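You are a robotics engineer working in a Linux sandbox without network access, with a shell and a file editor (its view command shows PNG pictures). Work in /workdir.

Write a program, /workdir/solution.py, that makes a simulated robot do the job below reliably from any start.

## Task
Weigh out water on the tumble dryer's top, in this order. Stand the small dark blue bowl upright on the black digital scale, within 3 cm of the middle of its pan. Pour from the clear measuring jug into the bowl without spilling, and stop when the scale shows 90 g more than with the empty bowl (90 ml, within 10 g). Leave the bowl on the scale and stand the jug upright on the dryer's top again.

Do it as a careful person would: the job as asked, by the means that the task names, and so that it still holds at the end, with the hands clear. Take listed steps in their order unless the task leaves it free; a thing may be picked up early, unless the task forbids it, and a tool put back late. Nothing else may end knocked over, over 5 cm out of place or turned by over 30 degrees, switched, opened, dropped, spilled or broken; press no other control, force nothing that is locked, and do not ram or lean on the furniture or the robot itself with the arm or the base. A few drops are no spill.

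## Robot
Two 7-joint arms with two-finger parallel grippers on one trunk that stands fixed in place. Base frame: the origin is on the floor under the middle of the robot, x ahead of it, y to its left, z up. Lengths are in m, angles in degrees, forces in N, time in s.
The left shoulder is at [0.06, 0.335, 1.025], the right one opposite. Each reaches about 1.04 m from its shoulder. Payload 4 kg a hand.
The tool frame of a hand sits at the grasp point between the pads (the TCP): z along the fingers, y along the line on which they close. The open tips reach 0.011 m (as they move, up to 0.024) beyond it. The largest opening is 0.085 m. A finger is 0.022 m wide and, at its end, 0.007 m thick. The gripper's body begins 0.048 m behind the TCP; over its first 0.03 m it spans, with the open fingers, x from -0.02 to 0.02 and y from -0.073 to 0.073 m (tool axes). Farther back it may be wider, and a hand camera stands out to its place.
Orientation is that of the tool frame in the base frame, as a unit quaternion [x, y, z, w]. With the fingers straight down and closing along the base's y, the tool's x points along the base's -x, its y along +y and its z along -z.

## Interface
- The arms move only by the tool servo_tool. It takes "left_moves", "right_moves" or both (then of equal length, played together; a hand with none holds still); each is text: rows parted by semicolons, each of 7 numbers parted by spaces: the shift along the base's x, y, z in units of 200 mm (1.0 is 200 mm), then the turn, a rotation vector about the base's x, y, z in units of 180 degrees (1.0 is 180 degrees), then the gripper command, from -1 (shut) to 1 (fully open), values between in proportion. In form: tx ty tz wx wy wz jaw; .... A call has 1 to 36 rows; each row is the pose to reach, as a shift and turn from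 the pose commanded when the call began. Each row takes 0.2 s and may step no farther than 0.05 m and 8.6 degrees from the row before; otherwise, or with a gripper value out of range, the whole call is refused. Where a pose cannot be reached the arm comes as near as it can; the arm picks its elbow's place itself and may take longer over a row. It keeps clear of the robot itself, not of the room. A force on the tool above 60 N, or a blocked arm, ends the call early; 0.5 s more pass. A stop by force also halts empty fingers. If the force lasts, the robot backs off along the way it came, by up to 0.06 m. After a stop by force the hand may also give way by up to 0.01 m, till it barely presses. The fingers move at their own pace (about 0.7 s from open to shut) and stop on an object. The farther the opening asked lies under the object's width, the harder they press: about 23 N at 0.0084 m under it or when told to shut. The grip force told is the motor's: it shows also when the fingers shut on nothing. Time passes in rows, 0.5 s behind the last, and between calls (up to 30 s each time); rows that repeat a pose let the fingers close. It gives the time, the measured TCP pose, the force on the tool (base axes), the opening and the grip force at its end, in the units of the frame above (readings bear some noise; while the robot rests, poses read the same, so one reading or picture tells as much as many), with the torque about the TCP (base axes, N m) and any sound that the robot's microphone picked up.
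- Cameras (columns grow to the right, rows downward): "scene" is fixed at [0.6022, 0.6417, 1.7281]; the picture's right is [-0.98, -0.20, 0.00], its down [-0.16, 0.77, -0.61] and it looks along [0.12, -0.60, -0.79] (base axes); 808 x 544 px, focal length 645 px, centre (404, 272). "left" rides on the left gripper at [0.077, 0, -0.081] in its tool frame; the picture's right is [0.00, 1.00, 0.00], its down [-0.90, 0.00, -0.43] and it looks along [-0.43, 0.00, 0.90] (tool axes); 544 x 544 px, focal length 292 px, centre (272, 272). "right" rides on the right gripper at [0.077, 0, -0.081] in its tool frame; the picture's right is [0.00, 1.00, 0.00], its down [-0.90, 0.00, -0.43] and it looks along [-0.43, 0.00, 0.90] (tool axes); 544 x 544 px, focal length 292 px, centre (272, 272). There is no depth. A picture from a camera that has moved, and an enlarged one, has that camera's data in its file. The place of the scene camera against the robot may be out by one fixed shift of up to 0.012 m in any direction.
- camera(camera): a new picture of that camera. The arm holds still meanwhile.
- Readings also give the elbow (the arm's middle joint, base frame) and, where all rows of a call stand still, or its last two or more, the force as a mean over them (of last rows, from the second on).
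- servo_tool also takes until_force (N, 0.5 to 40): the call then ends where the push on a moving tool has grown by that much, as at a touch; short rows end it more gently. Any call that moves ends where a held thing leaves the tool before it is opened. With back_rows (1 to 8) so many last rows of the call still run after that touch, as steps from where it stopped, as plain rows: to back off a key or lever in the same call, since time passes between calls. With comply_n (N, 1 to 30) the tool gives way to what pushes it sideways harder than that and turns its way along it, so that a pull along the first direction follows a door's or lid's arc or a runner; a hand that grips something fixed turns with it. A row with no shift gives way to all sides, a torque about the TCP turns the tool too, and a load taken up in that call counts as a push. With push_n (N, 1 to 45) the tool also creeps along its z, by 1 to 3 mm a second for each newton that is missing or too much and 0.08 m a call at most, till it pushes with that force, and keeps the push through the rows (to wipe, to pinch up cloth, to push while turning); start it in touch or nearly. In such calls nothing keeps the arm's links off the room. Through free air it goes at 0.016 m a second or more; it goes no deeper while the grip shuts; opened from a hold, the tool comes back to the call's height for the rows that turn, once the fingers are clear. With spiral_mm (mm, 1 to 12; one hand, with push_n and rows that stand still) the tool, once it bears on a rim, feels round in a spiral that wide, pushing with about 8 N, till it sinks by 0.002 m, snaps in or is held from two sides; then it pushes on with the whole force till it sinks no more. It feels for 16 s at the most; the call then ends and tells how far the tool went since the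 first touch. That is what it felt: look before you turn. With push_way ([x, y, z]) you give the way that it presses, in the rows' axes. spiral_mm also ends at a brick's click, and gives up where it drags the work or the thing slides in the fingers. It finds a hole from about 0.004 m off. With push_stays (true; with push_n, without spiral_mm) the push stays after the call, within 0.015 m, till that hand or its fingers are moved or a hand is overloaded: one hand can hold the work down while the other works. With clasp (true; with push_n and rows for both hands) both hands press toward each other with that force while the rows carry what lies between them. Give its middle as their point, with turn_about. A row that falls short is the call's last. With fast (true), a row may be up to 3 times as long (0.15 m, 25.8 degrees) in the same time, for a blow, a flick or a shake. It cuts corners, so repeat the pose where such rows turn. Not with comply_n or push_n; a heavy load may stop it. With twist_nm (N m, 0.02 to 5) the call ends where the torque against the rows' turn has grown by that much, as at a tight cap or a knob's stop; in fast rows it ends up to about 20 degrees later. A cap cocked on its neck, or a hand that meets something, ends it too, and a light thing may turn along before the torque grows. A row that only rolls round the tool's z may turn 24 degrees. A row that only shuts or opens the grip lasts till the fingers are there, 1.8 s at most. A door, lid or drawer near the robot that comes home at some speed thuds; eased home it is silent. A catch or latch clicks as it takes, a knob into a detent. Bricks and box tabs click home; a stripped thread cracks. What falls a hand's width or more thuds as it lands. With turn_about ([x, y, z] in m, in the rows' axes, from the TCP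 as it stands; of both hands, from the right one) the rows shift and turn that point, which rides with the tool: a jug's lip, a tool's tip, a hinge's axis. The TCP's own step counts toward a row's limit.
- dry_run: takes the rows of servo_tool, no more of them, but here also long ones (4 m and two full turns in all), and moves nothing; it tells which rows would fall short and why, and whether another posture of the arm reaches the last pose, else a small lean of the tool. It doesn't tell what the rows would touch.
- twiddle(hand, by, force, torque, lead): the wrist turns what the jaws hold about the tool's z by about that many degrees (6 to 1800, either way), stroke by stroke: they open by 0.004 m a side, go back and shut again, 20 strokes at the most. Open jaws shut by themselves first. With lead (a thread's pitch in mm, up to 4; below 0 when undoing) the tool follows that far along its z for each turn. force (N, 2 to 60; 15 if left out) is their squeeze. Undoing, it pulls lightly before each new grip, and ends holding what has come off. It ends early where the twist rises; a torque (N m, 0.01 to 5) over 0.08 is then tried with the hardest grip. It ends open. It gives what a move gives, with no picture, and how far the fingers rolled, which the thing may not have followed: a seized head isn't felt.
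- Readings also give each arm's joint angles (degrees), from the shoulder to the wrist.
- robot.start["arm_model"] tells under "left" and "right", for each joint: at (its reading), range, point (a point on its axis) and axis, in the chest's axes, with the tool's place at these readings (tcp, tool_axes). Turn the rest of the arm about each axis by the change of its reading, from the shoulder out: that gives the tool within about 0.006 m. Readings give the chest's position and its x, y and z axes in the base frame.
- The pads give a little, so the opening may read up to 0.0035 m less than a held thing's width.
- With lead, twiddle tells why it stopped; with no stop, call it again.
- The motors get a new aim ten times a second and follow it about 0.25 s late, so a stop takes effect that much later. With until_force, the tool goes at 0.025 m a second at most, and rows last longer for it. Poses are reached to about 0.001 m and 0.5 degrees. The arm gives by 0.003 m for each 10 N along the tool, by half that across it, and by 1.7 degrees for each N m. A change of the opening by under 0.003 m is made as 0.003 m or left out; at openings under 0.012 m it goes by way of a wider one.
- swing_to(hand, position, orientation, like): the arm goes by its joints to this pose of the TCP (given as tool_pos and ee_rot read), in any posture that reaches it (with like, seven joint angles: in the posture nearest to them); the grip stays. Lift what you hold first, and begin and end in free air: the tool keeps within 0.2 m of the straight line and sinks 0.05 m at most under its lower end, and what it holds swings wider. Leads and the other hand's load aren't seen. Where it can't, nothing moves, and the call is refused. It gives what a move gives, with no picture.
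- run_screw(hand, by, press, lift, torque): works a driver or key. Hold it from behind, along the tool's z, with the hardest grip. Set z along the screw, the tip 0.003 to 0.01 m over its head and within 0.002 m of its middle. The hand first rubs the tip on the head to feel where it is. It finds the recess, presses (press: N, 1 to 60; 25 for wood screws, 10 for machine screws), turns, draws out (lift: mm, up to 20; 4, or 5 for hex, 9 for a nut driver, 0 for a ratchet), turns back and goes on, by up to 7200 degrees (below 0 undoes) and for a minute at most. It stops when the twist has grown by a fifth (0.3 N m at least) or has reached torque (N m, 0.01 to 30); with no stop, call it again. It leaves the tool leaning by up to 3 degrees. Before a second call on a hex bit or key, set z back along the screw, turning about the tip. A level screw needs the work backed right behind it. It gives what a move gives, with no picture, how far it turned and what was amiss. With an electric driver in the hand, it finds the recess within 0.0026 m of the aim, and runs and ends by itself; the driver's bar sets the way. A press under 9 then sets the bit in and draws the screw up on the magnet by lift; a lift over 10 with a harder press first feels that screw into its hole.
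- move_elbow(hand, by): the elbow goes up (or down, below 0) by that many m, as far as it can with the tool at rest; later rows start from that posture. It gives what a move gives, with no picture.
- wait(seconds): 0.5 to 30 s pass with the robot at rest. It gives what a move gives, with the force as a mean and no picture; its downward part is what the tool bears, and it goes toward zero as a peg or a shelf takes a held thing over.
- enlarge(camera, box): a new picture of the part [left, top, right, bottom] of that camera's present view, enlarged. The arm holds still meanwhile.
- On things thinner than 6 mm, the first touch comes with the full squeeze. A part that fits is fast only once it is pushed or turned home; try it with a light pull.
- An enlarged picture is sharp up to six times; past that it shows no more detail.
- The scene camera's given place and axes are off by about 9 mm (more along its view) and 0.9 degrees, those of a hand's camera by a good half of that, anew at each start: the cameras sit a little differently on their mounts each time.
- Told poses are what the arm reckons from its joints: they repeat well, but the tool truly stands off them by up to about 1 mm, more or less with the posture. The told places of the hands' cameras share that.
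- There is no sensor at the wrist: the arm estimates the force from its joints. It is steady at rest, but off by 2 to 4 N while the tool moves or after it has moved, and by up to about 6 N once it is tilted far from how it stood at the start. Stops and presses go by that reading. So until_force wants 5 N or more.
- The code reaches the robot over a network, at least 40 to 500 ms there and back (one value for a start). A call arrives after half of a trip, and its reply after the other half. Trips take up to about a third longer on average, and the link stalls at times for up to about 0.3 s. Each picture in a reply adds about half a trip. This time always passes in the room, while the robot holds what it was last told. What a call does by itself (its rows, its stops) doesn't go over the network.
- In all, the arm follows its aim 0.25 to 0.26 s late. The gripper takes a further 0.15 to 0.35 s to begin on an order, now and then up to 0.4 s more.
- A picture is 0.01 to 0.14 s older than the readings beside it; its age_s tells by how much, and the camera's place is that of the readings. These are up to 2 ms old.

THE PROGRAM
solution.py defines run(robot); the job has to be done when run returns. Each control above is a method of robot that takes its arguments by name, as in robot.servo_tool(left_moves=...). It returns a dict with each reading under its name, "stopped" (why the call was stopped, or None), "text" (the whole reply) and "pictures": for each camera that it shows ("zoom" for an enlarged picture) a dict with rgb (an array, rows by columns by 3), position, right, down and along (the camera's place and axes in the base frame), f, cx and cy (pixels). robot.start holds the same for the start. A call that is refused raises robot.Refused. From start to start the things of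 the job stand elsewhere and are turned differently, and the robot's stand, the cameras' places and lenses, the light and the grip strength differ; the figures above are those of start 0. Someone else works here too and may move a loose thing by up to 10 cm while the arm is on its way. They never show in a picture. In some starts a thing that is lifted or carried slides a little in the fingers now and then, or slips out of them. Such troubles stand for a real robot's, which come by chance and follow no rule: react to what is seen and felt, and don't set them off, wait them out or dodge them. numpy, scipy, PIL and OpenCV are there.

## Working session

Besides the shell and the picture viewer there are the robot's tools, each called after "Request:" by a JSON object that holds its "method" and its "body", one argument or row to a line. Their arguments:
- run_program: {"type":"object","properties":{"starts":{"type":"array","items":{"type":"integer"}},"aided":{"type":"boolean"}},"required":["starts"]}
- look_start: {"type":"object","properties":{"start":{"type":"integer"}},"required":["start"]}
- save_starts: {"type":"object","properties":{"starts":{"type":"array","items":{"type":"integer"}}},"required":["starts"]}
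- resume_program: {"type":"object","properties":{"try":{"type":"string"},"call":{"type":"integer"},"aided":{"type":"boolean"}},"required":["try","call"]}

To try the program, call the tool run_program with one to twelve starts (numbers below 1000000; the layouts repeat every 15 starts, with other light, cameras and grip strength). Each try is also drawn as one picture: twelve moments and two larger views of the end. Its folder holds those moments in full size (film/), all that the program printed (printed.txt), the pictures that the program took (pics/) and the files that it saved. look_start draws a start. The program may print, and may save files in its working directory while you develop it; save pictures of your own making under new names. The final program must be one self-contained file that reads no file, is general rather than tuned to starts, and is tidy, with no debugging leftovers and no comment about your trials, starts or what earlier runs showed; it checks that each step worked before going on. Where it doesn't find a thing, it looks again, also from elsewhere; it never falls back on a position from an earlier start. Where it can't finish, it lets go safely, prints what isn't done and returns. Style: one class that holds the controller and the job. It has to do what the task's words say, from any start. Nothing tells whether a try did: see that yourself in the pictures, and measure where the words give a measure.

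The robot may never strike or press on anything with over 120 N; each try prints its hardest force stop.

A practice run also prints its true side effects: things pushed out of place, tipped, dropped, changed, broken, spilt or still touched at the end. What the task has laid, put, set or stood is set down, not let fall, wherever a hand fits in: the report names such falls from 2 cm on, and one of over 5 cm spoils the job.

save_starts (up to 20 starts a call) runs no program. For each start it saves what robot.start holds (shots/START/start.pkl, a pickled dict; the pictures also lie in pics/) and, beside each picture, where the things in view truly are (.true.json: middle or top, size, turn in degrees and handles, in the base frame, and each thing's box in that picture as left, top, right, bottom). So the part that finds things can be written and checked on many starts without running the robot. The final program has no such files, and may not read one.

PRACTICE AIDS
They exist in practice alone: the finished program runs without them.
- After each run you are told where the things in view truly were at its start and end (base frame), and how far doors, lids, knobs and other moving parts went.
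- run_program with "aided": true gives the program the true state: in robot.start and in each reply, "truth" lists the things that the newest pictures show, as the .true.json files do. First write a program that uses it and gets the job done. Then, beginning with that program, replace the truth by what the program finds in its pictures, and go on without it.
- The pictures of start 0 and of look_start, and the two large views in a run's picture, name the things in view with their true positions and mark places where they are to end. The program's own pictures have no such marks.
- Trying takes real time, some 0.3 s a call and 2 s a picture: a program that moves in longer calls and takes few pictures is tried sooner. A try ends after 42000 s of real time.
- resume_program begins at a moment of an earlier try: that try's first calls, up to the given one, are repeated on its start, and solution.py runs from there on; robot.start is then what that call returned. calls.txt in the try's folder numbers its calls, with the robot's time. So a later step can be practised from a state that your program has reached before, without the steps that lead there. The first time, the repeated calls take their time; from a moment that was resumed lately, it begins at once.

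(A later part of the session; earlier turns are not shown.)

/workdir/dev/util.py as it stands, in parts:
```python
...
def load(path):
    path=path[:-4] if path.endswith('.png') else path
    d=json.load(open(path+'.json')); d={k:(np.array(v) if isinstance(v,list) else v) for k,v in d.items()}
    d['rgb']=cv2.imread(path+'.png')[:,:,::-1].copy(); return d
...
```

```bash
cd /workdir; cat dev/hooks.py; cat dev/mk.sh; ls runs | tail -30
```

```text
# ---- development hooks
import sys, pickle
class Spy:
    def __init__(s, robot):
        s.r = robot; s.start = robot.start; s.Refused = robot.Refused; s.n = 0; s.known = {}; s.w = None; s.calls = 0
    def __getattr__(s, name):
        def call(**kw):
            f = sys._getframe(1); chain = []
            while f and len(chain) < 5:
                if f.f_code.co_name not in ('play', 'move', 'inner', 'run', 'weigh_out', '<genexpr>'): chain.append(f.f_code.co_name)
                f = f.f_back
            chain = [c for c in chain if hasattr(type(s.w), c)][:3]; s.calls += 1
            try: r = getattr(s.r, name)(**kw)
            except s.Refused as e: print('REFUSED', name, chain, e); raise
            for t in r.get('truth', []): s.known[t['name']] = t
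            if name in ('servo_tool', 'swing_to'):
                h = kw.get('hand') or ('left' if 'left_moves' in kw else 'right')
                print('#%d t%.1f' % (s.calls, r['clock']), name[:5], h[0], '<'.join(chain), r[h + '_tool_pos'], 'F', r[h + '_wrist_force'], 'gap', r[h + '_finger_gap'], 'q', np.round(r[h + '_joint angles']).astype(int).tolist(), ('STOP ' + r['stopped'][:110]) if r['stopped'] else '')
                extra = {k: v for k, v in r.items() if not k.startswith(('left_', 'right_', 'chest')) and 'joints allow' not in k and k not in ('text', 'truth', 'pictures', 'clock', 'stopped')}
                if extra: print('   TEXT', str(extra)[:300])
            elif name == 'dry_run':
                if 'every row is in reach' not in r['text']: print('DRY', chain, r['text'][:260])
            elif name in ('camera', 'enlarge'):
                cam = kw['camera']; pic = r['pictures']['zoom' if name == 'enlarge' else cam]; s.n += 1
                tag = ([c for c in chain if c not in ('picture', 'enlarged')] or ['x'])[0] + ('Z' if name == 'enlarge' else '')
                pickle.dump(dict(pic=dict(pic, rgb=cv2.imencode('.png', pic['rgb'])[1]), cam=cam, tag=tag, truth=dict(s.known), tool=s.w.tool(cam) if cam != 'scene' else None, offset=s.w.camera_offset.get(cam),
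                                 tools={h: s.w.tool(h) for h in SHOULDER}, tilt=s.w.tilt, sag=s.w.sag), open('d%03d_%s_%s.pkl' % (s.n, cam, tag), 'wb'))
            return r
        return call
    def true(s, name):
        t = s.known.get(name); return t and (t['centre'], t['yaw'], t['tilt'])
def logged(name):
    fn = globals()[name]
    def inner(*a, **k):
        r = fn(*a, **k); v = r
        if isinstance(r, tuple): v = (r[0][:3, 3].round(4).tolist(), round(azimuth(r[0][:3, 0]), 1), round(r[1], 4))
        elif isinstance(r, np.ndarray): v = (r[:3, 3] if r.ndim == 2 else r).round(4).tolist()
        print('  pic%d' % SPY.n, name, v, SPY.true('lather bowl') if 'bowl' in name else SPY.true('water jug') if 'jug' in name else ''); return r
    globals()[name] = inner
for n in ('find_pads', 'find_bowl', 'find_jug', 'measure_jug', 'read_display'): logged(n)
class Dev(WaterWeigher):
    def play(s, hand, poses, **k):
        ok = super().play(hand, poses, **k)
        if not ok and not s.state['stopped']: print('   SHORT', [np.round(c, 4) for c in change(s.tool(hand), poses[-1])])
        return ok
    def jug_is_there(s):
        r = super().jug_is_there(); print('  there', r, SPY.true('water jug')); return r
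    def tilt_through(s, tilts):
        r = super().tilt_through(tilts); print('  TILT max %.2f end %.2f rows %d sag %.2f' % (max(tilts), tilts[-1], len(tilts), s.sag), r); return r
    def watch(s):
        r = super().watch(); print('  WATCH', r, s.grams, 'tilt %.1f' % s.tilt, SPY.true('water jug')); return r
    def pour(s):
        if POUR: return super().pour()
        s.watch(); s.picture('right'); s.tilt_to(15, 3.0); s.watch(); s.picture('right'); s.tare -= 90
def run(robot):
    global SPY
    out = sys.stdout; sys.stdout = open('log.txt', 'w', buffering=1)
    SPY = Spy(robot); w = Dev(SPY); SPY.w = w; w.run(); sys.stdout = out
#!/bin/bash
cd /workdir/dev; { cat final.py hooks.py; echo "POUR = $1"; } > ../solution.py; python -m py_compile ../solution.py && echo built
012_start14
012_start5
012_start7
013_start15
013_start16
013_start17
013_start18
013_start19
013_start21
013_start23
013_start24
013_start26
013_start27
013_start28
014_start27
015_start30
015_start31
015_start32
015_start33
015_start35
015_start37
015_start39
015_start42
016_start30
017_start31
017_start34
017_start37
017_start38
017_start40
017_start44
```

```bash
cd /workdir; cut -c1-260 runs/017_start44/log.txt | tail -70; ls runs/017_start44 runs/017_start44/film
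```

```text
#1 t10.0 swing l swing<park<survey [0.5447, 0.1846, 1.1784] F [4.6, 1.4, -2.2] gap 0.0851 q [26, 0, 1, 96, 20, 47, -35] 
  pic1 find_pads [-0.0056, -0.0023, 0.0093] 
#3 t20.1 swing r swing<park<survey [0.5444, -0.185, 1.1783] F [-1.1, 0.7, 1.5] gap 0.0851 q [12, 0, -13, 96, 20, 47, -35] 
  pic2 find_pads [0.0029, 0.0033, -0.0034] 
  pic4 read_display 0 
  pic5 read_display 0 
  pic5 find_bowl [0.9875, 0.1537, 0.85] ([0.985, 0.159, 0.871], -9.0, 0)
#9 t26.2 servo l hover_over_bowl<carry_bowl<centre_bowl [0.9789, 0.195, 0.9551] F [4.4, 0.5, -2.9] gap 0.0359 q [5, 65, -8, 36, 4, 28, -14] 
  pic6 find_bowl [0.99, 0.1598, 0.85] ([0.985, 0.159, 0.871], -9.0, 0)
#11 t28.0 servo l hover_over_bowl<carry_bowl<centre_bowl [0.9811, 0.2005, 0.9542] F [2.7, 0.1, -3.1] gap 0.0359 q [4, 65, -8, 36, 4, 28, -14] 
  pic7 find_bowl [0.9881, 0.1591, 0.85] ([0.985, 0.159, 0.871], -9.0, 0)
#13 t31.4 servo l pinch<carry_bowl<centre_bowl [0.9783, 0.2006, 0.8936] F [5.3, 1.7, -0.9] gap 0.0359 q [4, 68, -8, 41, 4, 21, -13] 
#14 t33.4 servo l set_gap<pinch<carry_bowl [0.9784, 0.2006, 0.8931] F [4.3, 0.4, -2.4] gap 0.0089 q [4, 68, -8, 41, 4, 21, -13] 
#15 t34.8 servo l carry_bowl<centre_bowl [0.9787, 0.2005, 0.9284] F [4.0, 1.0, -4.8] gap 0.0089 q [4, 66, -8, 39, 4, 25, -14] 
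  pic9 read_display 0 
  pic10 read_display 0 
#19 t38.6 servo l carry_bowl<centre_bowl [0.7598, 0.1181, 0.9282] F [3.3, -0.7, -4.9] gap 0.0089 q [27, 40, 12, 96, -3, -7, -25] 
#20 t40.6 servo l lower<carry_bowl<centre_bowl [0.7601, 0.1176, 0.9114] F [3.7, 0.6, -1.4] gap 0.0089 q [26, 42, 11, 97, -3, -9, -25] 
#21 t42.5 servo l set_gap<let_go_of_rim<carry_bowl [0.7598, 0.1177, 0.9097] F [4.0, 0.0, -2.1] gap 0.03 q [26, 42, 11, 97, -3, -9, -25] 
#22 t44.1 servo l let_go_of_rim<carry_bowl<centre_bowl [0.7598, 0.1178, 0.9803] F [5.3, 2.4, -2.6] gap 0.03 q [27, 36, 12, 93, -3, 1, -24] 
#23 t45.5 servo l park<survey<centre_bowl [0.7593, 0.118, 1.0904] F [4.6, 0.4, -3.5] gap 0.03 q [28, 28, 14, 84, -2, 18, -24] 
#24 t47.5 servo l set_gap<park<survey [0.7598, 0.118, 1.0903] F [5.0, -0.4, -2.9] gap 0.0847 q [28, 28, 14, 84, -2, 18, -24] 
#25 t49.8 swing l swing<park<survey [0.5446, 0.1846, 1.1792] F [3.6, 1.4, -2.8] gap 0.0847 q [13, 0, -12, 96, 20, 47, -35] 
  pic12 read_display 140 
  pic13 read_display 140 
  pic13 find_bowl [0.7661, 0.0731, 0.868] ([0.767, 0.074, 0.889], -6.0, 0)
  pic14 find_jug None ([0.801, -0.182, 0.922], -89.0, 0)
#30 t53.0 swing r swing<park<survey [0.6646, -0.1643, 1.1777] F [-2.3, 0.0, 1.6] gap 0.0851 q [13, 17, -12, 76, 21, 50, -32] 
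  pic15 find_jug [0.806, -0.162, 0.85] ([0.801, -0.182, 0.922], -89.0, 0)
#32 t54.8 servo r see_jug<survey<take_jug [0.7093, -0.1686, 1.1395] F [-0.5, -0.4, 1.3] gap 0.0851 q [11, 26, -12, 66, 19, 55, -27] 
  pic16 find_jug [0.804, -0.164, 0.85] ([0.801, -0.182, 0.922], -89.0, 0)
  pic17 measure_jug ([0.8019, -0.1642, 0.85], np.float64(-88.0), np.float64(0.0815)) ([0.801, -0.182, 0.922], -89.0, 0)
#35 t57.8 swing r swing<park<grip_handle [0.5448, -0.185, 1.1786] F [0.2, 1.6, 1.5] gap 0.0851 q [16, 0, -9, 96, 19, 47, -34] 
#36 t60.7 swing r swing<grip_handle<take_jug [0.7309, -0.2617, 1.1193] F [-1.0, 0.3, 1.7] gap 0.0851 q [16, 18, 11, 99, 9, 6, -14] 
#37 t62.3 servo r grip_handle<take_jug [0.7308, -0.2622, 0.9915] F [-0.8, 0.5, 1.6] gap 0.0255 q [18, 30, 14, 110, 1, -16, -10] 
  there True ([0.801, -0.182, 0.922], -89.0, 0)
#39 t66.4 servo r grip_handle<take_jug [0.7977, -0.2597, 0.9481] F [-3.8, -1.0, 3.5] gap 0.0255 q [14, 40, 11, 99, 3, -16, -11] 
#40 t68.4 servo r set_gap<grip_handle<take_jug [0.7985, -0.2591, 0.9486] F [-1.2, 1.8, 3.2] gap 0.0104 q [14, 40, 10, 98, 3, -16, -11] 
#41 t70.5 servo l watch<watch [0.6345, 0.1959, 1.0251] F [2.7, 0.0, -2.0] gap 0.0847 q [-41, 32, -54, 108, -41, 12, 25] 
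  pic20 read_display 140 
  pic21 read_display 140 
  pic21 find_bowl [0.7682, 0.0745, 0.868] ([0.767, 0.074, 0.889], -6.0, 0)
  WATCH True 140 tilt 0.0 ([0.806, -0.179, 0.923], -86.0, 0)
#45 t73.4 servo r lift_jug [0.7988, -0.2591, 0.9678] F [-1.0, 0.7, -6.1] gap 0.0118 q [15, 38, 12, 98, 3, -13, -10] 
#47 t77.1 servo r lift_jug [0.7617, -0.1836, 0.9613] F [-1.3, 1.0, -6.5] gap 0.0141 q [27, 37, 16, 103, -10, -16, -12] 
#48 t80.6 servo r tilt_through<tilt_through<tilt_to [0.7614, -0.0886, 1.0319] F [-0.3, 0.3, -5.4] gap 0.01 q [69, 56, 69, 83, -16, 20, -11] 
  TILT max 39.18 end 39.18 rows 14 sag 11.30 True
REFUSED servo_tool ['tilt_through', 'tilt_through', 'pour'] row 1 steps farther than a row can; nothing moved
#50 t83.3 servo r tilt_through<tilt_through<tilt_to [0.761, -0.182, 0.9617] F [-1.3, 0.6, -6.2] gap 0.0107 q [33, 38, 23, 102, -12, -14, -10] 
  TILT max 35.26 end 0.00 rows 10 sag 3.10 True
#51 t85.7 servo r stand_jug [0.7986, -0.2601, 0.9639] F [-1.2, 1.0, -5.9] gap 0.0111 q [10, 38, 7, 98, 4, -14, -12] 
#52 t87.5 servo r lower<stand_jug [0.7989, -0.2593, 0.9573] F [-3.8, -1.4, 8.0] gap 0.01 q [12, 39, 8, 99, 3, -16, -11] 
#53 t90.3 servo r set_gap<let_go_of_handle<stand_jug [0.7984, -0.2594, 0.9575] F [-1.7, -1.6, 2.2] gap 0.0252 q [11, 39, 7, 99, 4, -17, -11] 
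#54 t92.3 servo r let_go_of_handle<stand_jug [0.7309, -0.2613, 0.9897] F [-0.9, 1.3, -0.1] gap 0.0255 q [18, 30, 13, 110, 0, -17, -8] 
Not done: row 1 steps farther than a row can; nothing moved; 0 g of 90 g are weighed out.
#55 t93.5 servo l park [0.6345, 0.1967, 1.0906] F [4.2, 0.9, -3.1] gap 0.0847 q [-39, 22, -47, 102, -39, 25, 16] 
#56 t97.2 swing l swing<park [0.5443, 0.1846, 1.1792] F [4.8, -0.4, -3.3] gap 0.0847 q [-1, 1, -26, 96, 20, 47, -35] 
#57 t99.4 servo r park [0.7306, -0.2618, 1.0896] F [-1.9, 1.0, 1.0] gap 0.0255 q [19, 20, 15, 102, 0, 1, -6] 
#58 t101.6 servo r set_gap<park [0.7306, -0.2618, 1.0894] F [-2.0, 1.0, 1.0] gap 0.0851 q [19, 20, 15, 102, 0, 1, -6] 
#59 t104.8 swing r swing<park [0.5446, -0.1843, 1.1776] F [-0.2, 0.1, -0.7] gap 0.0851 q [23, 0, -2, 96, 20, 47, -35] 
runs/017_start44:
calls.txt
d001_left_survey.pkl
d002_right_survey.pkl
d003_left_survey.pkl
d004_left_weighZ.pkl
d005_left_weighZ.pkl
d006_left_hover_over_bowl.pkl
d007_left_hover_over_bowl.pkl
d008_right_carry_bowl.pkl
d009_right_weighZ.pkl
d010_right_weighZ.pkl
d011_left_survey.pkl
d012_left_weighZ.pkl
d013_left_weighZ.pkl
d014_right_survey.pkl
d015_right_survey.pkl
d016_right_see_jug.pkl
d017_right_see_jugZ.pkl
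d018_right_jug_is_there.pkl
d019_left_watch.pkl
d020_left_weighZ.pkl
d021_left_weighZ.pkl
film
film.png
log.txt
pics
printed.txt
solution.py

runs/017_start44/film:
00_0s.png
01_20s.png
02_26s.png
03_39s.png
04_44s.png
05_55s.png
06_61s.png
07_73s.png
08_81s.png
09_92s.png
10_99s.png
11_105s.png
```

```bash
cd /workdir; for s in 31 34 37 38 40; do echo == $s; grep "lift_jug\|tilt_through\|TILT\|WATCH\|stand_jug\|grip_handle" runs/017_start$s/log.txt | sed 's/ q \[.*\]//' | cut -c1-200; done
```

```text
== 31
#33 t60.6 swing r swing<park<grip_handle [0.5442, -0.1849, 1.1783] F [-0.3, -0.2, -0.4] gap 0.085 
#34 t65.4 swing r swing<grip_handle<take_jug [0.6214, -0.3224, 1.12] F [0.3, 0.1, -0.8] gap 0.085 
#35 t67.2 servo r grip_handle<take_jug [0.6204, -0.3226, 0.9897] F [-0.3, 0.5, -0.7] gap 0.0265 
#37 t71.7 servo r grip_handle<take_jug [0.6885, -0.3148, 0.9482] F [0.1, -1.3, 0.4] gap 0.0261 
#38 t73.9 servo r set_gap<grip_handle<take_jug [0.6884, -0.3137, 0.9481] F [0.7, 1.7, 0.2] gap 0.0105 
  WATCH True 140 tilt 0.0 ([0.689, -0.233, 0.923], -81.0, 0)
#43 t80.0 servo r lift_jug [0.6888, -0.3141, 0.9688] F [1.1, 0.5, -8.2] gap 0.0101 
#45 t83.8 servo r lift_jug [0.7623, -0.2353, 0.9603] F [0.0, 0.7, -8.3] gap 0.0101 
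#46 t87.6 servo r tilt_through<tilt_through<tilt_to [0.7627, -0.1426, 1.0335] F [-0.2, 0.8, -8.5] gap 0.0101 
  TILT max 39.39 end 39.39 rows 14 sag 3.30 True
#47 t91.0 servo r tilt_through<tilt_through<pour [0.7622, -0.1391, 1.0365] F [-1.3, -0.7, -8.5] gap 0.0101 
  TILT max 48.55 end 41.55 rows 13 sag 3.30 True
  WATCH True 155 tilt 41.5 ([0.774, -0.095, 0.964], -88.0, 41)
#51 t96.0 servo r tilt_through<tilt_through<pour [0.7636, -0.136, 1.0415] F [-0.3, 0.7, -7.8] gap 0.0101 
  TILT max 51.97 end 44.97 rows 13 sag 3.30 True
  WATCH True 198 tilt 45.0 ([0.775, -0.095, 0.966], -88.0, 44)
#55 t100.8 servo r tilt_through<tilt_through<pour [0.7621, -0.1344, 1.0412] F [-1.0, 0.4, -6.9] gap 0.0101 
  TILT max 51.80 end 44.80 rows 12 sag 3.30 True
  WATCH True 216 tilt 44.8 ([0.773, -0.094, 0.966], -88.0, 44)
#59 t105.5 servo r tilt_through<tilt_through<pour [0.7644, -0.1351, 1.0417] F [-0.4, -0.3, -7.3] gap 0.0101 
  TILT max 52.05 end 45.05 rows 12 sag 3.30 True
  WATCH True 228 tilt 45.1 ([0.775, -0.094, 0.966], -88.0, 45)
#63 t111.0 servo r tilt_through<tilt_through<tilt_to [0.7619, -0.2348, 0.9608] F [0.6, 0.7, -8.3] gap 0.0101 
  TILT max 41.30 end 0.00 rows 12 sag 3.30 True
#64 t114.7 servo r stand_jug [0.6893, -0.3143, 0.9632] F [0.1, 0.0, -7.1] gap 0.0101 
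#65 t116.7 servo r lower<stand_jug [0.6903, -0.315, 0.949] F [1.7, -2.9, 2.4] gap 0.0101 
#66 t119.6 servo r set_gap<let_go_of_handle<stand_jug [0.6881, -0.3136, 0.9483] F [0.1, -0.2, 0.3] gap 0.0257 
#67 t121.9 servo r let_go_of_handle<stand_jug [0.6221, -0.3222, 0.9885] F [-0.3, 0.0, -0.5] gap 0.0257 
== 34
#48 t94.2 swing r swing<park<grip_handle [0.5444, -0.1845, 1.178] F [-0.7, -1.6, -2.9] gap 0.0851 
#49 t97.3 swing r swing<grip_handle<take_jug [0.6795, -0.2398, 1.1194] F [-0.2, -1.5, -0.7] gap 0.0851 
#50 t99.1 servo r grip_handle<take_jug [0.6797, -0.2404, 0.9907] F [0.1, -2.2, -1.4] gap 0.026 
#52 t103.5 servo r grip_handle<take_jug [0.747, -0.2371, 0.9483] F [-2.1, -2.6, -0.6] gap 0.0255 
#53 t105.5 servo r set_gap<grip_handle<take_jug [0.7473, -0.2348, 0.9482] F [-0.4, 1.8, -1.1] gap 0.0101 
  WATCH True 140 tilt 0.0 ([0.751, -0.155, 0.923], -86.0, 0)
#58 t112.3 servo r lift_jug [0.7474, -0.2359, 0.9681] F [-0.6, -1.4, -10.7] gap 0.0101 
#60 t114.8 servo r lift_jug [0.762, -0.1804, 0.9609] F [1.0, -1.9, -7.7] gap 0.0101 
#61 t119.1 servo r tilt_through<tilt_through<tilt_to [0.7625, -0.0939, 1.0345] F [-0.9, 0.3, -8.6] gap 0.0101 
  TILT max 39.59 end 39.59 rows 14 sag 3.30 True
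#62 t122.4 servo r tilt_through<tilt_through<pour [0.7625, -0.0909, 1.037] F [-2.2, -1.6, -8.4] gap 0.0101 
  TILT max 48.72 end 41.72 rows 13 sag 3.30 True
  WATCH True 157 tilt 41.7 ([0.769, -0.049, 0.962], -90.0, 41)
#66 t127.2 servo r tilt_through<tilt_through<pour [0.7625, -0.0858, 1.0421] F [0.2, 0.8, -7.4] gap 0.0101 
  TILT max 51.97 end 44.97 rows 13 sag 3.30 True
  WATCH True 199 tilt 45.0 ([0.769, -0.048, 0.965], -90.0, 44)
#70 t131.8 servo r tilt_through<tilt_through<pour [0.7636, -0.0863, 1.0418] F [-2.2, -0.8, -7.9] gap 0.0095 
  TILT max 51.77 end 44.77 rows 12 sag 3.30 True
  WATCH True 216 tilt 44.8 ([0.77, -0.047, 0.964], -90.0, 44)
#74 t136.3 servo r tilt_through<tilt_through<pour [0.7616, -0.0858, 1.0421] F [0.3, -2.4, -6.6] gap 0.0095 
  TILT max 52.09 end 45.09 rows 12 sag 3.30 True
  WATCH True 228 tilt 45.1 ([0.768, -0.047, 0.965], -90.0, 45)
#78 t140.8 servo r tilt_through<tilt_through<tilt_to [0.7643, -0.1796, 0.9619] F [-0.9, -1.9, -8.0] gap 0.0101 
  TILT max 41.33 end 0.00 rows 12 sag 3.30 True
#79 t143.2 servo r stand_jug [0.748, -0.2365, 0.9634] F [-1.2, -0.8, -8.1] gap 0.0101 
#80 t145.6 servo r lower<stand_jug [0.7485, -0.2379, 0.9516] F [0.4, -3.0, 4.0] gap 0.0095 
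#81 t148.5 servo r set_gap<let_go_of_handle<stand_jug [0.7482, -0.2382, 0.9517] F [-2.4, -3.1, 0.1] gap 0.026 
#82 t150.6 servo r let_go_of_handle<stand_jug [0.68, -0.2397, 0.9888] F [-1.4, -1.0, -1.8] gap 0.026 
== 37
#48 t98.3 swing r swing<park<grip_handle [0.5445, -0.184, 1.1789] F [1.5, 0.6, -1.8] gap 0.0851 
#49 t105.8 swing r swing<grip_handle<take_jug [0.6234, -0.2793, 1.1197] F [1.2, 0.8, -2.1] gap 0.0851 
#50 t108.6 servo r grip_handle<take_jug [0.6236, -0.281, 0.9913] F [3.6, 1.5, -1.2] gap 0.0255 
#52 t113.5 servo r grip_handle<take_jug [0.691, -0.283, 0.9481] F [1.8, -0.8, 0.1] gap 0.0253 
#53 t115.9 servo r set_gap<grip_handle<take_jug [0.6912, -0.2827, 0.9493] F [1.2, 1.4, 1.3] gap 0.0099 
  WATCH True 140 tilt 0.0 ([0.704, -0.204, 0.923], -91.0, 0)
#58 t123.9 servo r lift_jug [0.6913, -0.2814, 0.9681] F [1.3, 0.6, -7.8] gap 0.0108 
#60 t127.0 servo r lift_jug [0.7141, -0.2317, 0.9609] F [1.7, 1.3, -8.6] gap 0.0115 
#61 t130.8 servo r tilt_through<tilt_through<tilt_to [0.7128, -0.1412, 1.0326] F [3.3, -0.7, -9.4] gap 0.0099 
  TILT max 39.18 end 39.18 rows 14 sag 6.10 True
#62 t134.4 servo r tilt_through<tilt_through<pour [0.7137, -0.1375, 1.0372] F [2.4, 1.7, -7.2] gap 0.0099 
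  TILT max 48.38 end 41.38 rows 13 sag 2.90 True
  WATCH True 157 tilt 41.4 ([0.724, -0.095, 0.962], -90.0, 41)
#66 t140.4 servo r tilt_through<tilt_through<pour [0.7123, -0.1326, 1.0414] F [2.4, 1.9, -6.9] gap 0.0099 
  TILT max 51.67 end 44.67 rows 13 sag 2.90 True
  WATCH True 196 tilt 44.7 ([0.723, -0.095, 0.964], -90.0, 44)
#70 t146.3 servo r tilt_through<tilt_through<pour [0.7145, -0.1328, 1.0417] F [2.1, 1.8, -7.0] gap 0.0099 
  TILT max 51.77 end 44.77 rows 12 sag 2.90 True
  WATCH True 215 tilt 44.8 ([0.725, -0.095, 0.965], -90.0, 45)
#74 t152.2 servo r tilt_through<tilt_through<pour [0.7149, -0.132, 1.0419] F [3.4, 0.7, -7.8] gap 0.0099 
  TILT max 52.07 end 45.07 rows 12 sag 2.90 True
  WATCH True 229 tilt 45.1 ([0.725, -0.094, 0.964], -89.0, 45)
#78 t158.3 servo r tilt_through<tilt_through<tilt_to [0.7127, -0.2318, 0.9603] F [2.9, 0.6, -9.3] gap 0.0103 
  TILT max 41.32 end 0.00 rows 12 sag 2.90 True
#79 t160.7 servo r stand_jug [0.6908, -0.2825, 0.9629] F [3.1, 0.2, -9.0] gap 0.0103 
#80 t162.8 servo r lower<stand_jug [0.6919, -0.282, 0.9505] F [3.9, 0.0, 0.1] gap 0.0099 
#81 t166.4 servo r set_gap<let_go_of_handle<stand_jug [0.6915, -0.2815, 0.9508] F [2.1, 0.2, -0.7] gap 0.0265 
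#82 t168.8 servo r let_go_of_handle<stand_jug [0.623, -0.2794, 0.9888] F [1.0, 1.1, -3.9] gap 0.0265 
== 38
#39 t64.4 swing r swing<park<grip_handle [0.5444, -0.1851, 1.1785] F [-0.8, -0.3, 0.4] gap 0.0853 
#40 t67.8 swing r swing<grip_handle<take_jug [0.7031, -0.2312, 1.1194] F [-0.8, 0.7, 0.1] gap 0.0853 
#41 t69.5 servo r grip_handle<take_jug [0.7031, -0.231, 0.9903] F [-2.8, 1.2, 0.4] gap 0.0264 
#43 t73.9 servo r grip_handle<take_jug [0.769, -0.2165, 0.9486] F [-4.0, -2.8, 0.6] gap 0.026 
#44 t75.8 servo r set_gap<grip_handle<take_jug [0.7693, -0.215, 0.9482] F [-1.5, 2.4, 1.8] gap 0.0099 
  WATCH True 140 tilt 0.0 ([0.762, -0.135, 0.923], -75.0, 0)
#49 t81.6 servo r lift_jug [0.7693, -0.2155, 0.968] F [-2.3, 0.1, -6.3] gap 0.0099 
#51 t84.2 servo r lift_jug [0.7079, -0.1848, 0.9609] F [1.5, -1.1, -6.6] gap 0.0099 
#52 t88.1 servo r tilt_through<tilt_through<tilt_to [0.7083, -0.0886, 1.0302] F [-1.8, 1.3, -6.8] gap 0.0099 
  TILT max 39.18 end 39.18 rows 14 sag 2.90 True
#53 t91.5 servo r tilt_through<tilt_through<pour [0.7076, -0.0821, 1.0365] F [-2.8, 2.0, -4.5] gap 0.0099 
  TILT max 48.38 end 41.38 rows 13 sag 2.90 True
  WATCH True 158 tilt 41.4 ([0.719, -0.039, 0.963], -88.0, 41)
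#57 t96.1 servo r tilt_through<tilt_through<pour [0.7071, -0.0777, 1.0405] F [-1.2, 2.2, -5.8] gap 0.0099 
  TILT max 51.61 end 44.61 rows 13 sag 2.90 True
  WATCH True 198 tilt 44.6 ([0.718, -0.038, 0.966], -87.0, 44)
#62 t100.8 servo r tilt_through<tilt_through<pour [0.708, -0.0771, 1.0407] F [0.0, 2.4, -5.2] gap 0.0099 
  TILT max 51.54 end 44.54 rows 12 sag 2.90 True
  WATCH True 216 tilt 44.5 ([0.72, -0.038, 0.966], -87.0, 44)
#66 t105.2 servo r tilt_through<tilt_through<pour [0.7079, -0.077, 1.0412] F [-0.2, 1.5, -5.2] gap 0.0099 
  TILT max 51.79 end 44.79 rows 12 sag 2.90 True
  WATCH True 228 tilt 44.8 ([0.72, -0.038, 0.966], -88.0, 45)
#70 t109.8 servo r tilt_through<tilt_through<tilt_to [0.7072, -0.1838, 0.961] F [-1.1, 0.6, -4.3] gap 0.0099 
  TILT max 41.06 end 0.00 rows 12 sag 2.90 True
#71 t112.3 servo r stand_jug [0.7698, -0.2167, 0.9625] F [-2.4, 0.8, -7.1] gap 0.0099 
#72 t114.3 servo r lower<stand_jug [0.7696, -0.2175, 0.9494] F [0.1, -0.7, 1.4] gap 0.0099 
#73 t117.0 servo r set_gap<let_go_of_handle<stand_jug [0.768, -0.2157, 0.9479] F [-0.4, 0.2, -1.9] gap 0.0257 
#74 t119.2 servo r let_go_of_handle<stand_jug [0.7025, -0.2306, 0.9881] F [0.5, 0.3, 1.3] gap 0.0257 
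== 40
#50 t89.9 swing r swing<park<grip_handle [0.5444, -0.1849, 1.1788] F [-0.4, -0.5, -1.1] gap 0.0851 
#51 t92.9 swing r swing<grip_handle<take_jug [0.7306, -0.2827, 1.1198] F [-0.5, 0.9, 1.1] gap 0.0851 
#52 t95.0 servo r grip_handle<take_jug [0.7308, -0.2822, 0.9906] F [-0.4, -0.4, 1.2] gap 0.0262 
#54 t99.1 servo r grip_handle<take_jug [0.7979, -0.2803, 0.9482] F [-0.9, -1.8, 0.3] gap 0.0262 
#55 t101.2 servo r set_gap<grip_handle<take_jug [0.7978, -0.2798, 0.9485] F [-0.9, 1.5, 0.9] gap 0.0099 
  WATCH True 140 tilt 0.0 ([0.806, -0.199, 0.923], -86.0, 0)
#60 t106.1 servo r lift_jug [0.7984, -0.2811, 0.9688] F [-1.1, 0.7, -8.1] gap 0.0099 
#62 t108.5 servo r lift_jug [0.8117, -0.2315, 0.9609] F [-0.5, 0.3, -8.0] gap 0.0099 
#63 t112.0 servo r tilt_through<tilt_through<tilt_to [0.811, -0.1367, 1.0311] F [0.7, 1.4, -6.3] gap 0.0099 
  TILT max 39.18 end 39.18 rows 14 sag 2.90 True
#64 t115.3 servo r tilt_through<tilt_through<pour [0.8112, -0.1315, 1.036] F [1.3, 0.6, -6.7] gap 0.0099 
  TILT max 48.38 end 41.38 rows 13 sag 2.90 True
  WATCH True 157 tilt 41.4 ([0.822, -0.088, 0.963], -87.0, 42)
#68 t119.6 servo r tilt_through<tilt_through<pour [0.8111, -0.127, 1.0408] F [0.3, 1.8, -6.4] gap 0.0099 
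  TILT max 51.67 end 44.67 rows 13 sag 2.90 True
  WATCH True 203 tilt 44.7 ([0.822, -0.088, 0.966], -87.0, 45)
#72 t123.5 servo r tilt_through<tilt_through<pour [0.8115, -0.126, 1.0424] F [0.2, 2.0, -5.7] gap 0.0099 
  TILT max 51.98 end 44.98 rows 12 sag 2.90 True
  WATCH True 225 tilt 45.0 ([0.823, -0.087, 0.966], -87.0, 45)
#76 t127.7 servo r tilt_through<tilt_through<tilt_to [0.8123, -0.2316, 0.9611] F [0.6, 0.6, -7.0] gap 0.0099 
  TILT max 41.23 end 0.00 rows 12 sag 2.90 True
#77 t129.5 servo r stand_jug [0.7976, -0.2812, 0.9631] F [1.2, -0.8, -6.6] gap 0.0099 
#78 t131.4 servo r lower<stand_jug [0.7984, -0.2817, 0.9499] F [0.8, -2.6, 0.3] gap 0.0099 
#79 t134.2 servo r set_gap<let_go_of_handle<stand_jug [0.7977, -0.2805, 0.9484] F [-0.9, 0.2, 1.1] gap 0.0255 
#80 t136.2 servo r let_go_of_handle<stand_jug [0.7303, -0.2823, 0.9886] F [0.5, 0.9, -1.2] gap 0.0255 
```

View /workdir/runs/017_start44/film.png

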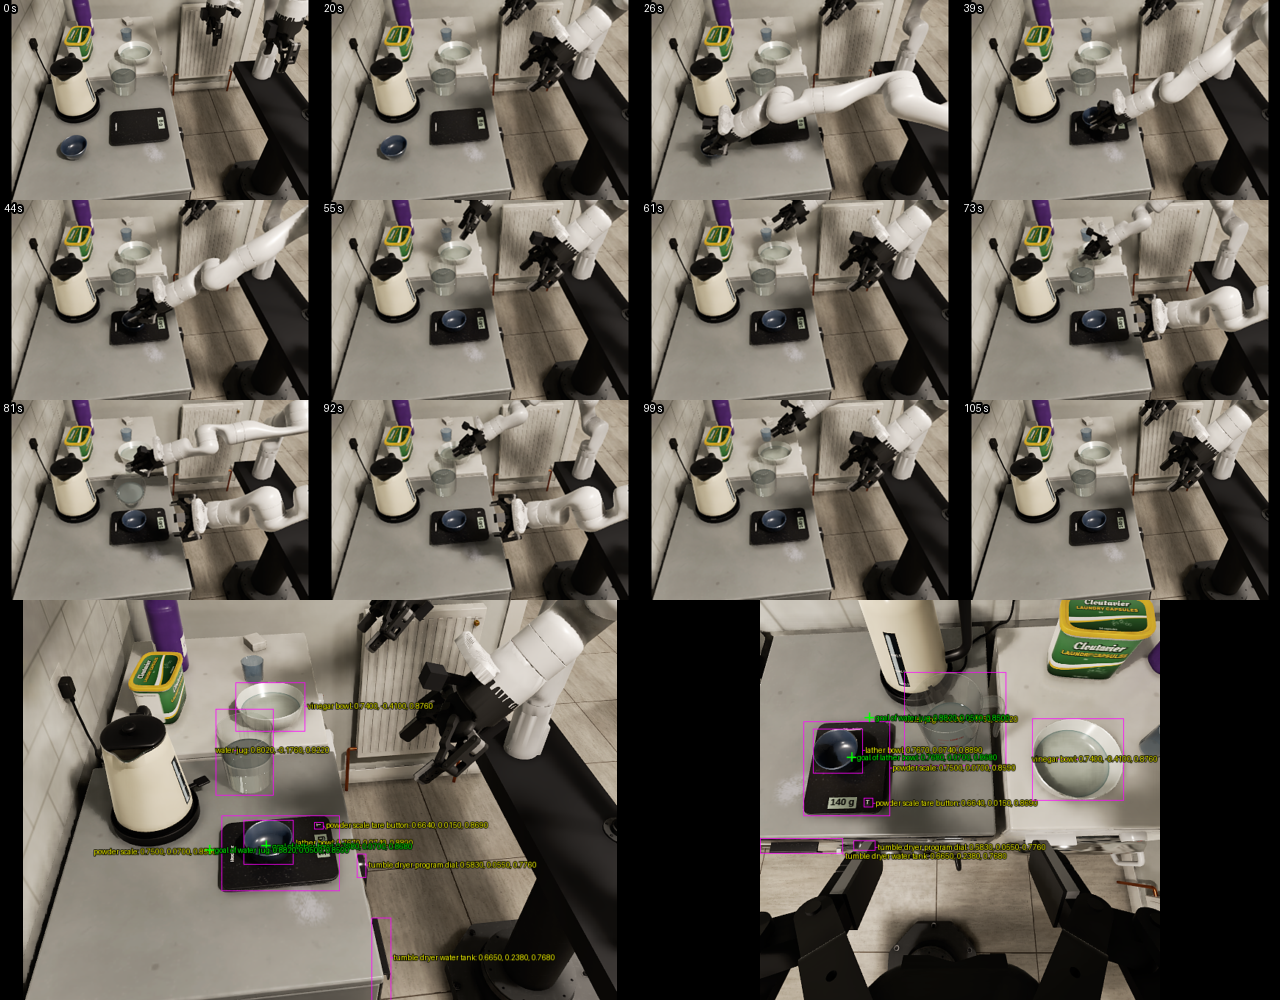

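```bash
cd /workdir; cat runs/017_start44/calls.txt | sed -n 38,56p | cut -c1-200; cat runs/017_start44/printed.txt; python - <<'E'
import pickle
for s in (44,31,34,37,38,40):
    import glob
    f=sorted(glob.glob(f'runs/017_start{s}/d*.pkl'))[-1]
    d=pickle.load(open(f,'rb')); print(s,f,d['truth'].get('water jug'))
E
grep -h "lift_jug" runs/01[3-7]*/log.txt | sed 's/ q \[.*\]//' | awk '{print $NF}' | sort | uniq -c
```

```text
38 62.5 s camera
39 66.4 s servo_tool
40 68.4 s servo_tool
41 70.5 s servo_tool
42 70.5 s camera
43 70.8 s enlarge
44 71.0 s enlarge
45 73.4 s servo_tool
46 73.6 s dry_run
47 77.1 s servo_tool
48 80.6 s servo_tool
49 83.3 s servo_tool
50 85.7 s servo_tool
51 87.5 s servo_tool
52 90.3 s servo_tool
53 92.3 s servo_tool
54 93.5 s servo_tool
55 97.2 s swing_to
56 99.4 s servo_tool
44 runs/017_start44/d021_left_weighZ.pkl {'name': 'water jug', 'centre': [0.806, -0.179, 0.923], 'size': [0.173, 0.12, 0.145], 'yaw': -86.0, 'tilt': 0, 'foot_top_z': [0.85, 0.995], 'handles': [[0.812, -0.259, 0.93]]}
31 runs/017_start31/d038_left_weighZ.pkl {'name': 'water jug', 'centre': [0.689, -0.231, 0.922], 'size': [0.173, 0.12, 0.145], 'yaw': -81.0, 'tilt': 0, 'foot_top_z': [0.85, 0.995], 'handles': [[0.702, -0.311, 0.93]]}
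34 runs/017_start34/d041_left_weighZ.pkl {'name': 'water jug', 'centre': [0.75, -0.154, 0.922], 'size': [0.173, 0.12, 0.145], 'yaw': -88.0, 'tilt': 0, 'foot_top_z': [0.85, 0.995], 'handles': [[0.753, -0.234, 0.93]]}
37 runs/017_start37/d041_left_weighZ.pkl {'name': 'water jug', 'centre': [0.703, -0.2, 0.922], 'size': [0.173, 0.12, 0.145], 'yaw': -91.0, 'tilt': 0, 'foot_top_z': [0.85, 0.995], 'handles': [[0.702, -0.281, 0.93]]}
38 runs/017_start38/d041_left_weighZ.pkl {'name': 'water jug', 'centre': [0.76, -0.135, 0.922], 'size': [0.173, 0.12, 0.145], 'yaw': -75.0, 'tilt': 0, 'foot_top_z': [0.85, 0.995], 'handles': [[0.781, -0.212, 0.93]]}
40 runs/017_start40/d039_left_weighZ.pkl {'name': 'water jug', 'centre': [0.805, -0.199, 0.922], 'size': [0.173, 0.12, 0.145], 'yaw': -85.0, 'tilt': 0, 'foot_top_z': [0.85, 0.995], 'handles': [[0.812, -0.279, 0.93]]}
     10 0.0099
      2 0.01
      8 0.0101
      1 0.0104
      1 0.0107
      2 0.0108
      2 0.0115
      1 0.0118
      1 0.0141
```

```bash
cd /workdir; cp solution.py dev/solution_hooked_prev.py; cat > solution.py <<'E'
def run(robot):
    r = robot.servo_tool(right_moves='0 0 0 0 0 0 -1;'*7+'0 0 0 0 0 0 -1', left_moves='0 0 0 0 0 0 -1;'*7+'0 0 0 0 0 0 -1')
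    print('GRIP', r['right_gripper_force'], r['left_gripper_force'], r['right_finger_gap'])
E
grep -h "measure_jug" runs/01[3-7]*/log.txt | grep -o "np.float64(0\.[0-9]*)" | sort | uniq -c; grep -il "gripper_force" runs/*/printed.txt runs/*/log.txt | head
```

```text
      1 np.float64(0.069)
      1 np.float64(0.0705)
      1 np.float64(0.071)
      1 np.float64(0.0715)
      1 np.float64(0.072)
      1 np.float64(0.0795)
      2 np.float64(0.0805)
     13 np.float64(0.081)
     14 np.float64(0.0815)
      5 np.float64(0.082)
runs/002_start5/printed.txt
runs/003_start5/printed.txt
runs/016_start30/printed.txt
```

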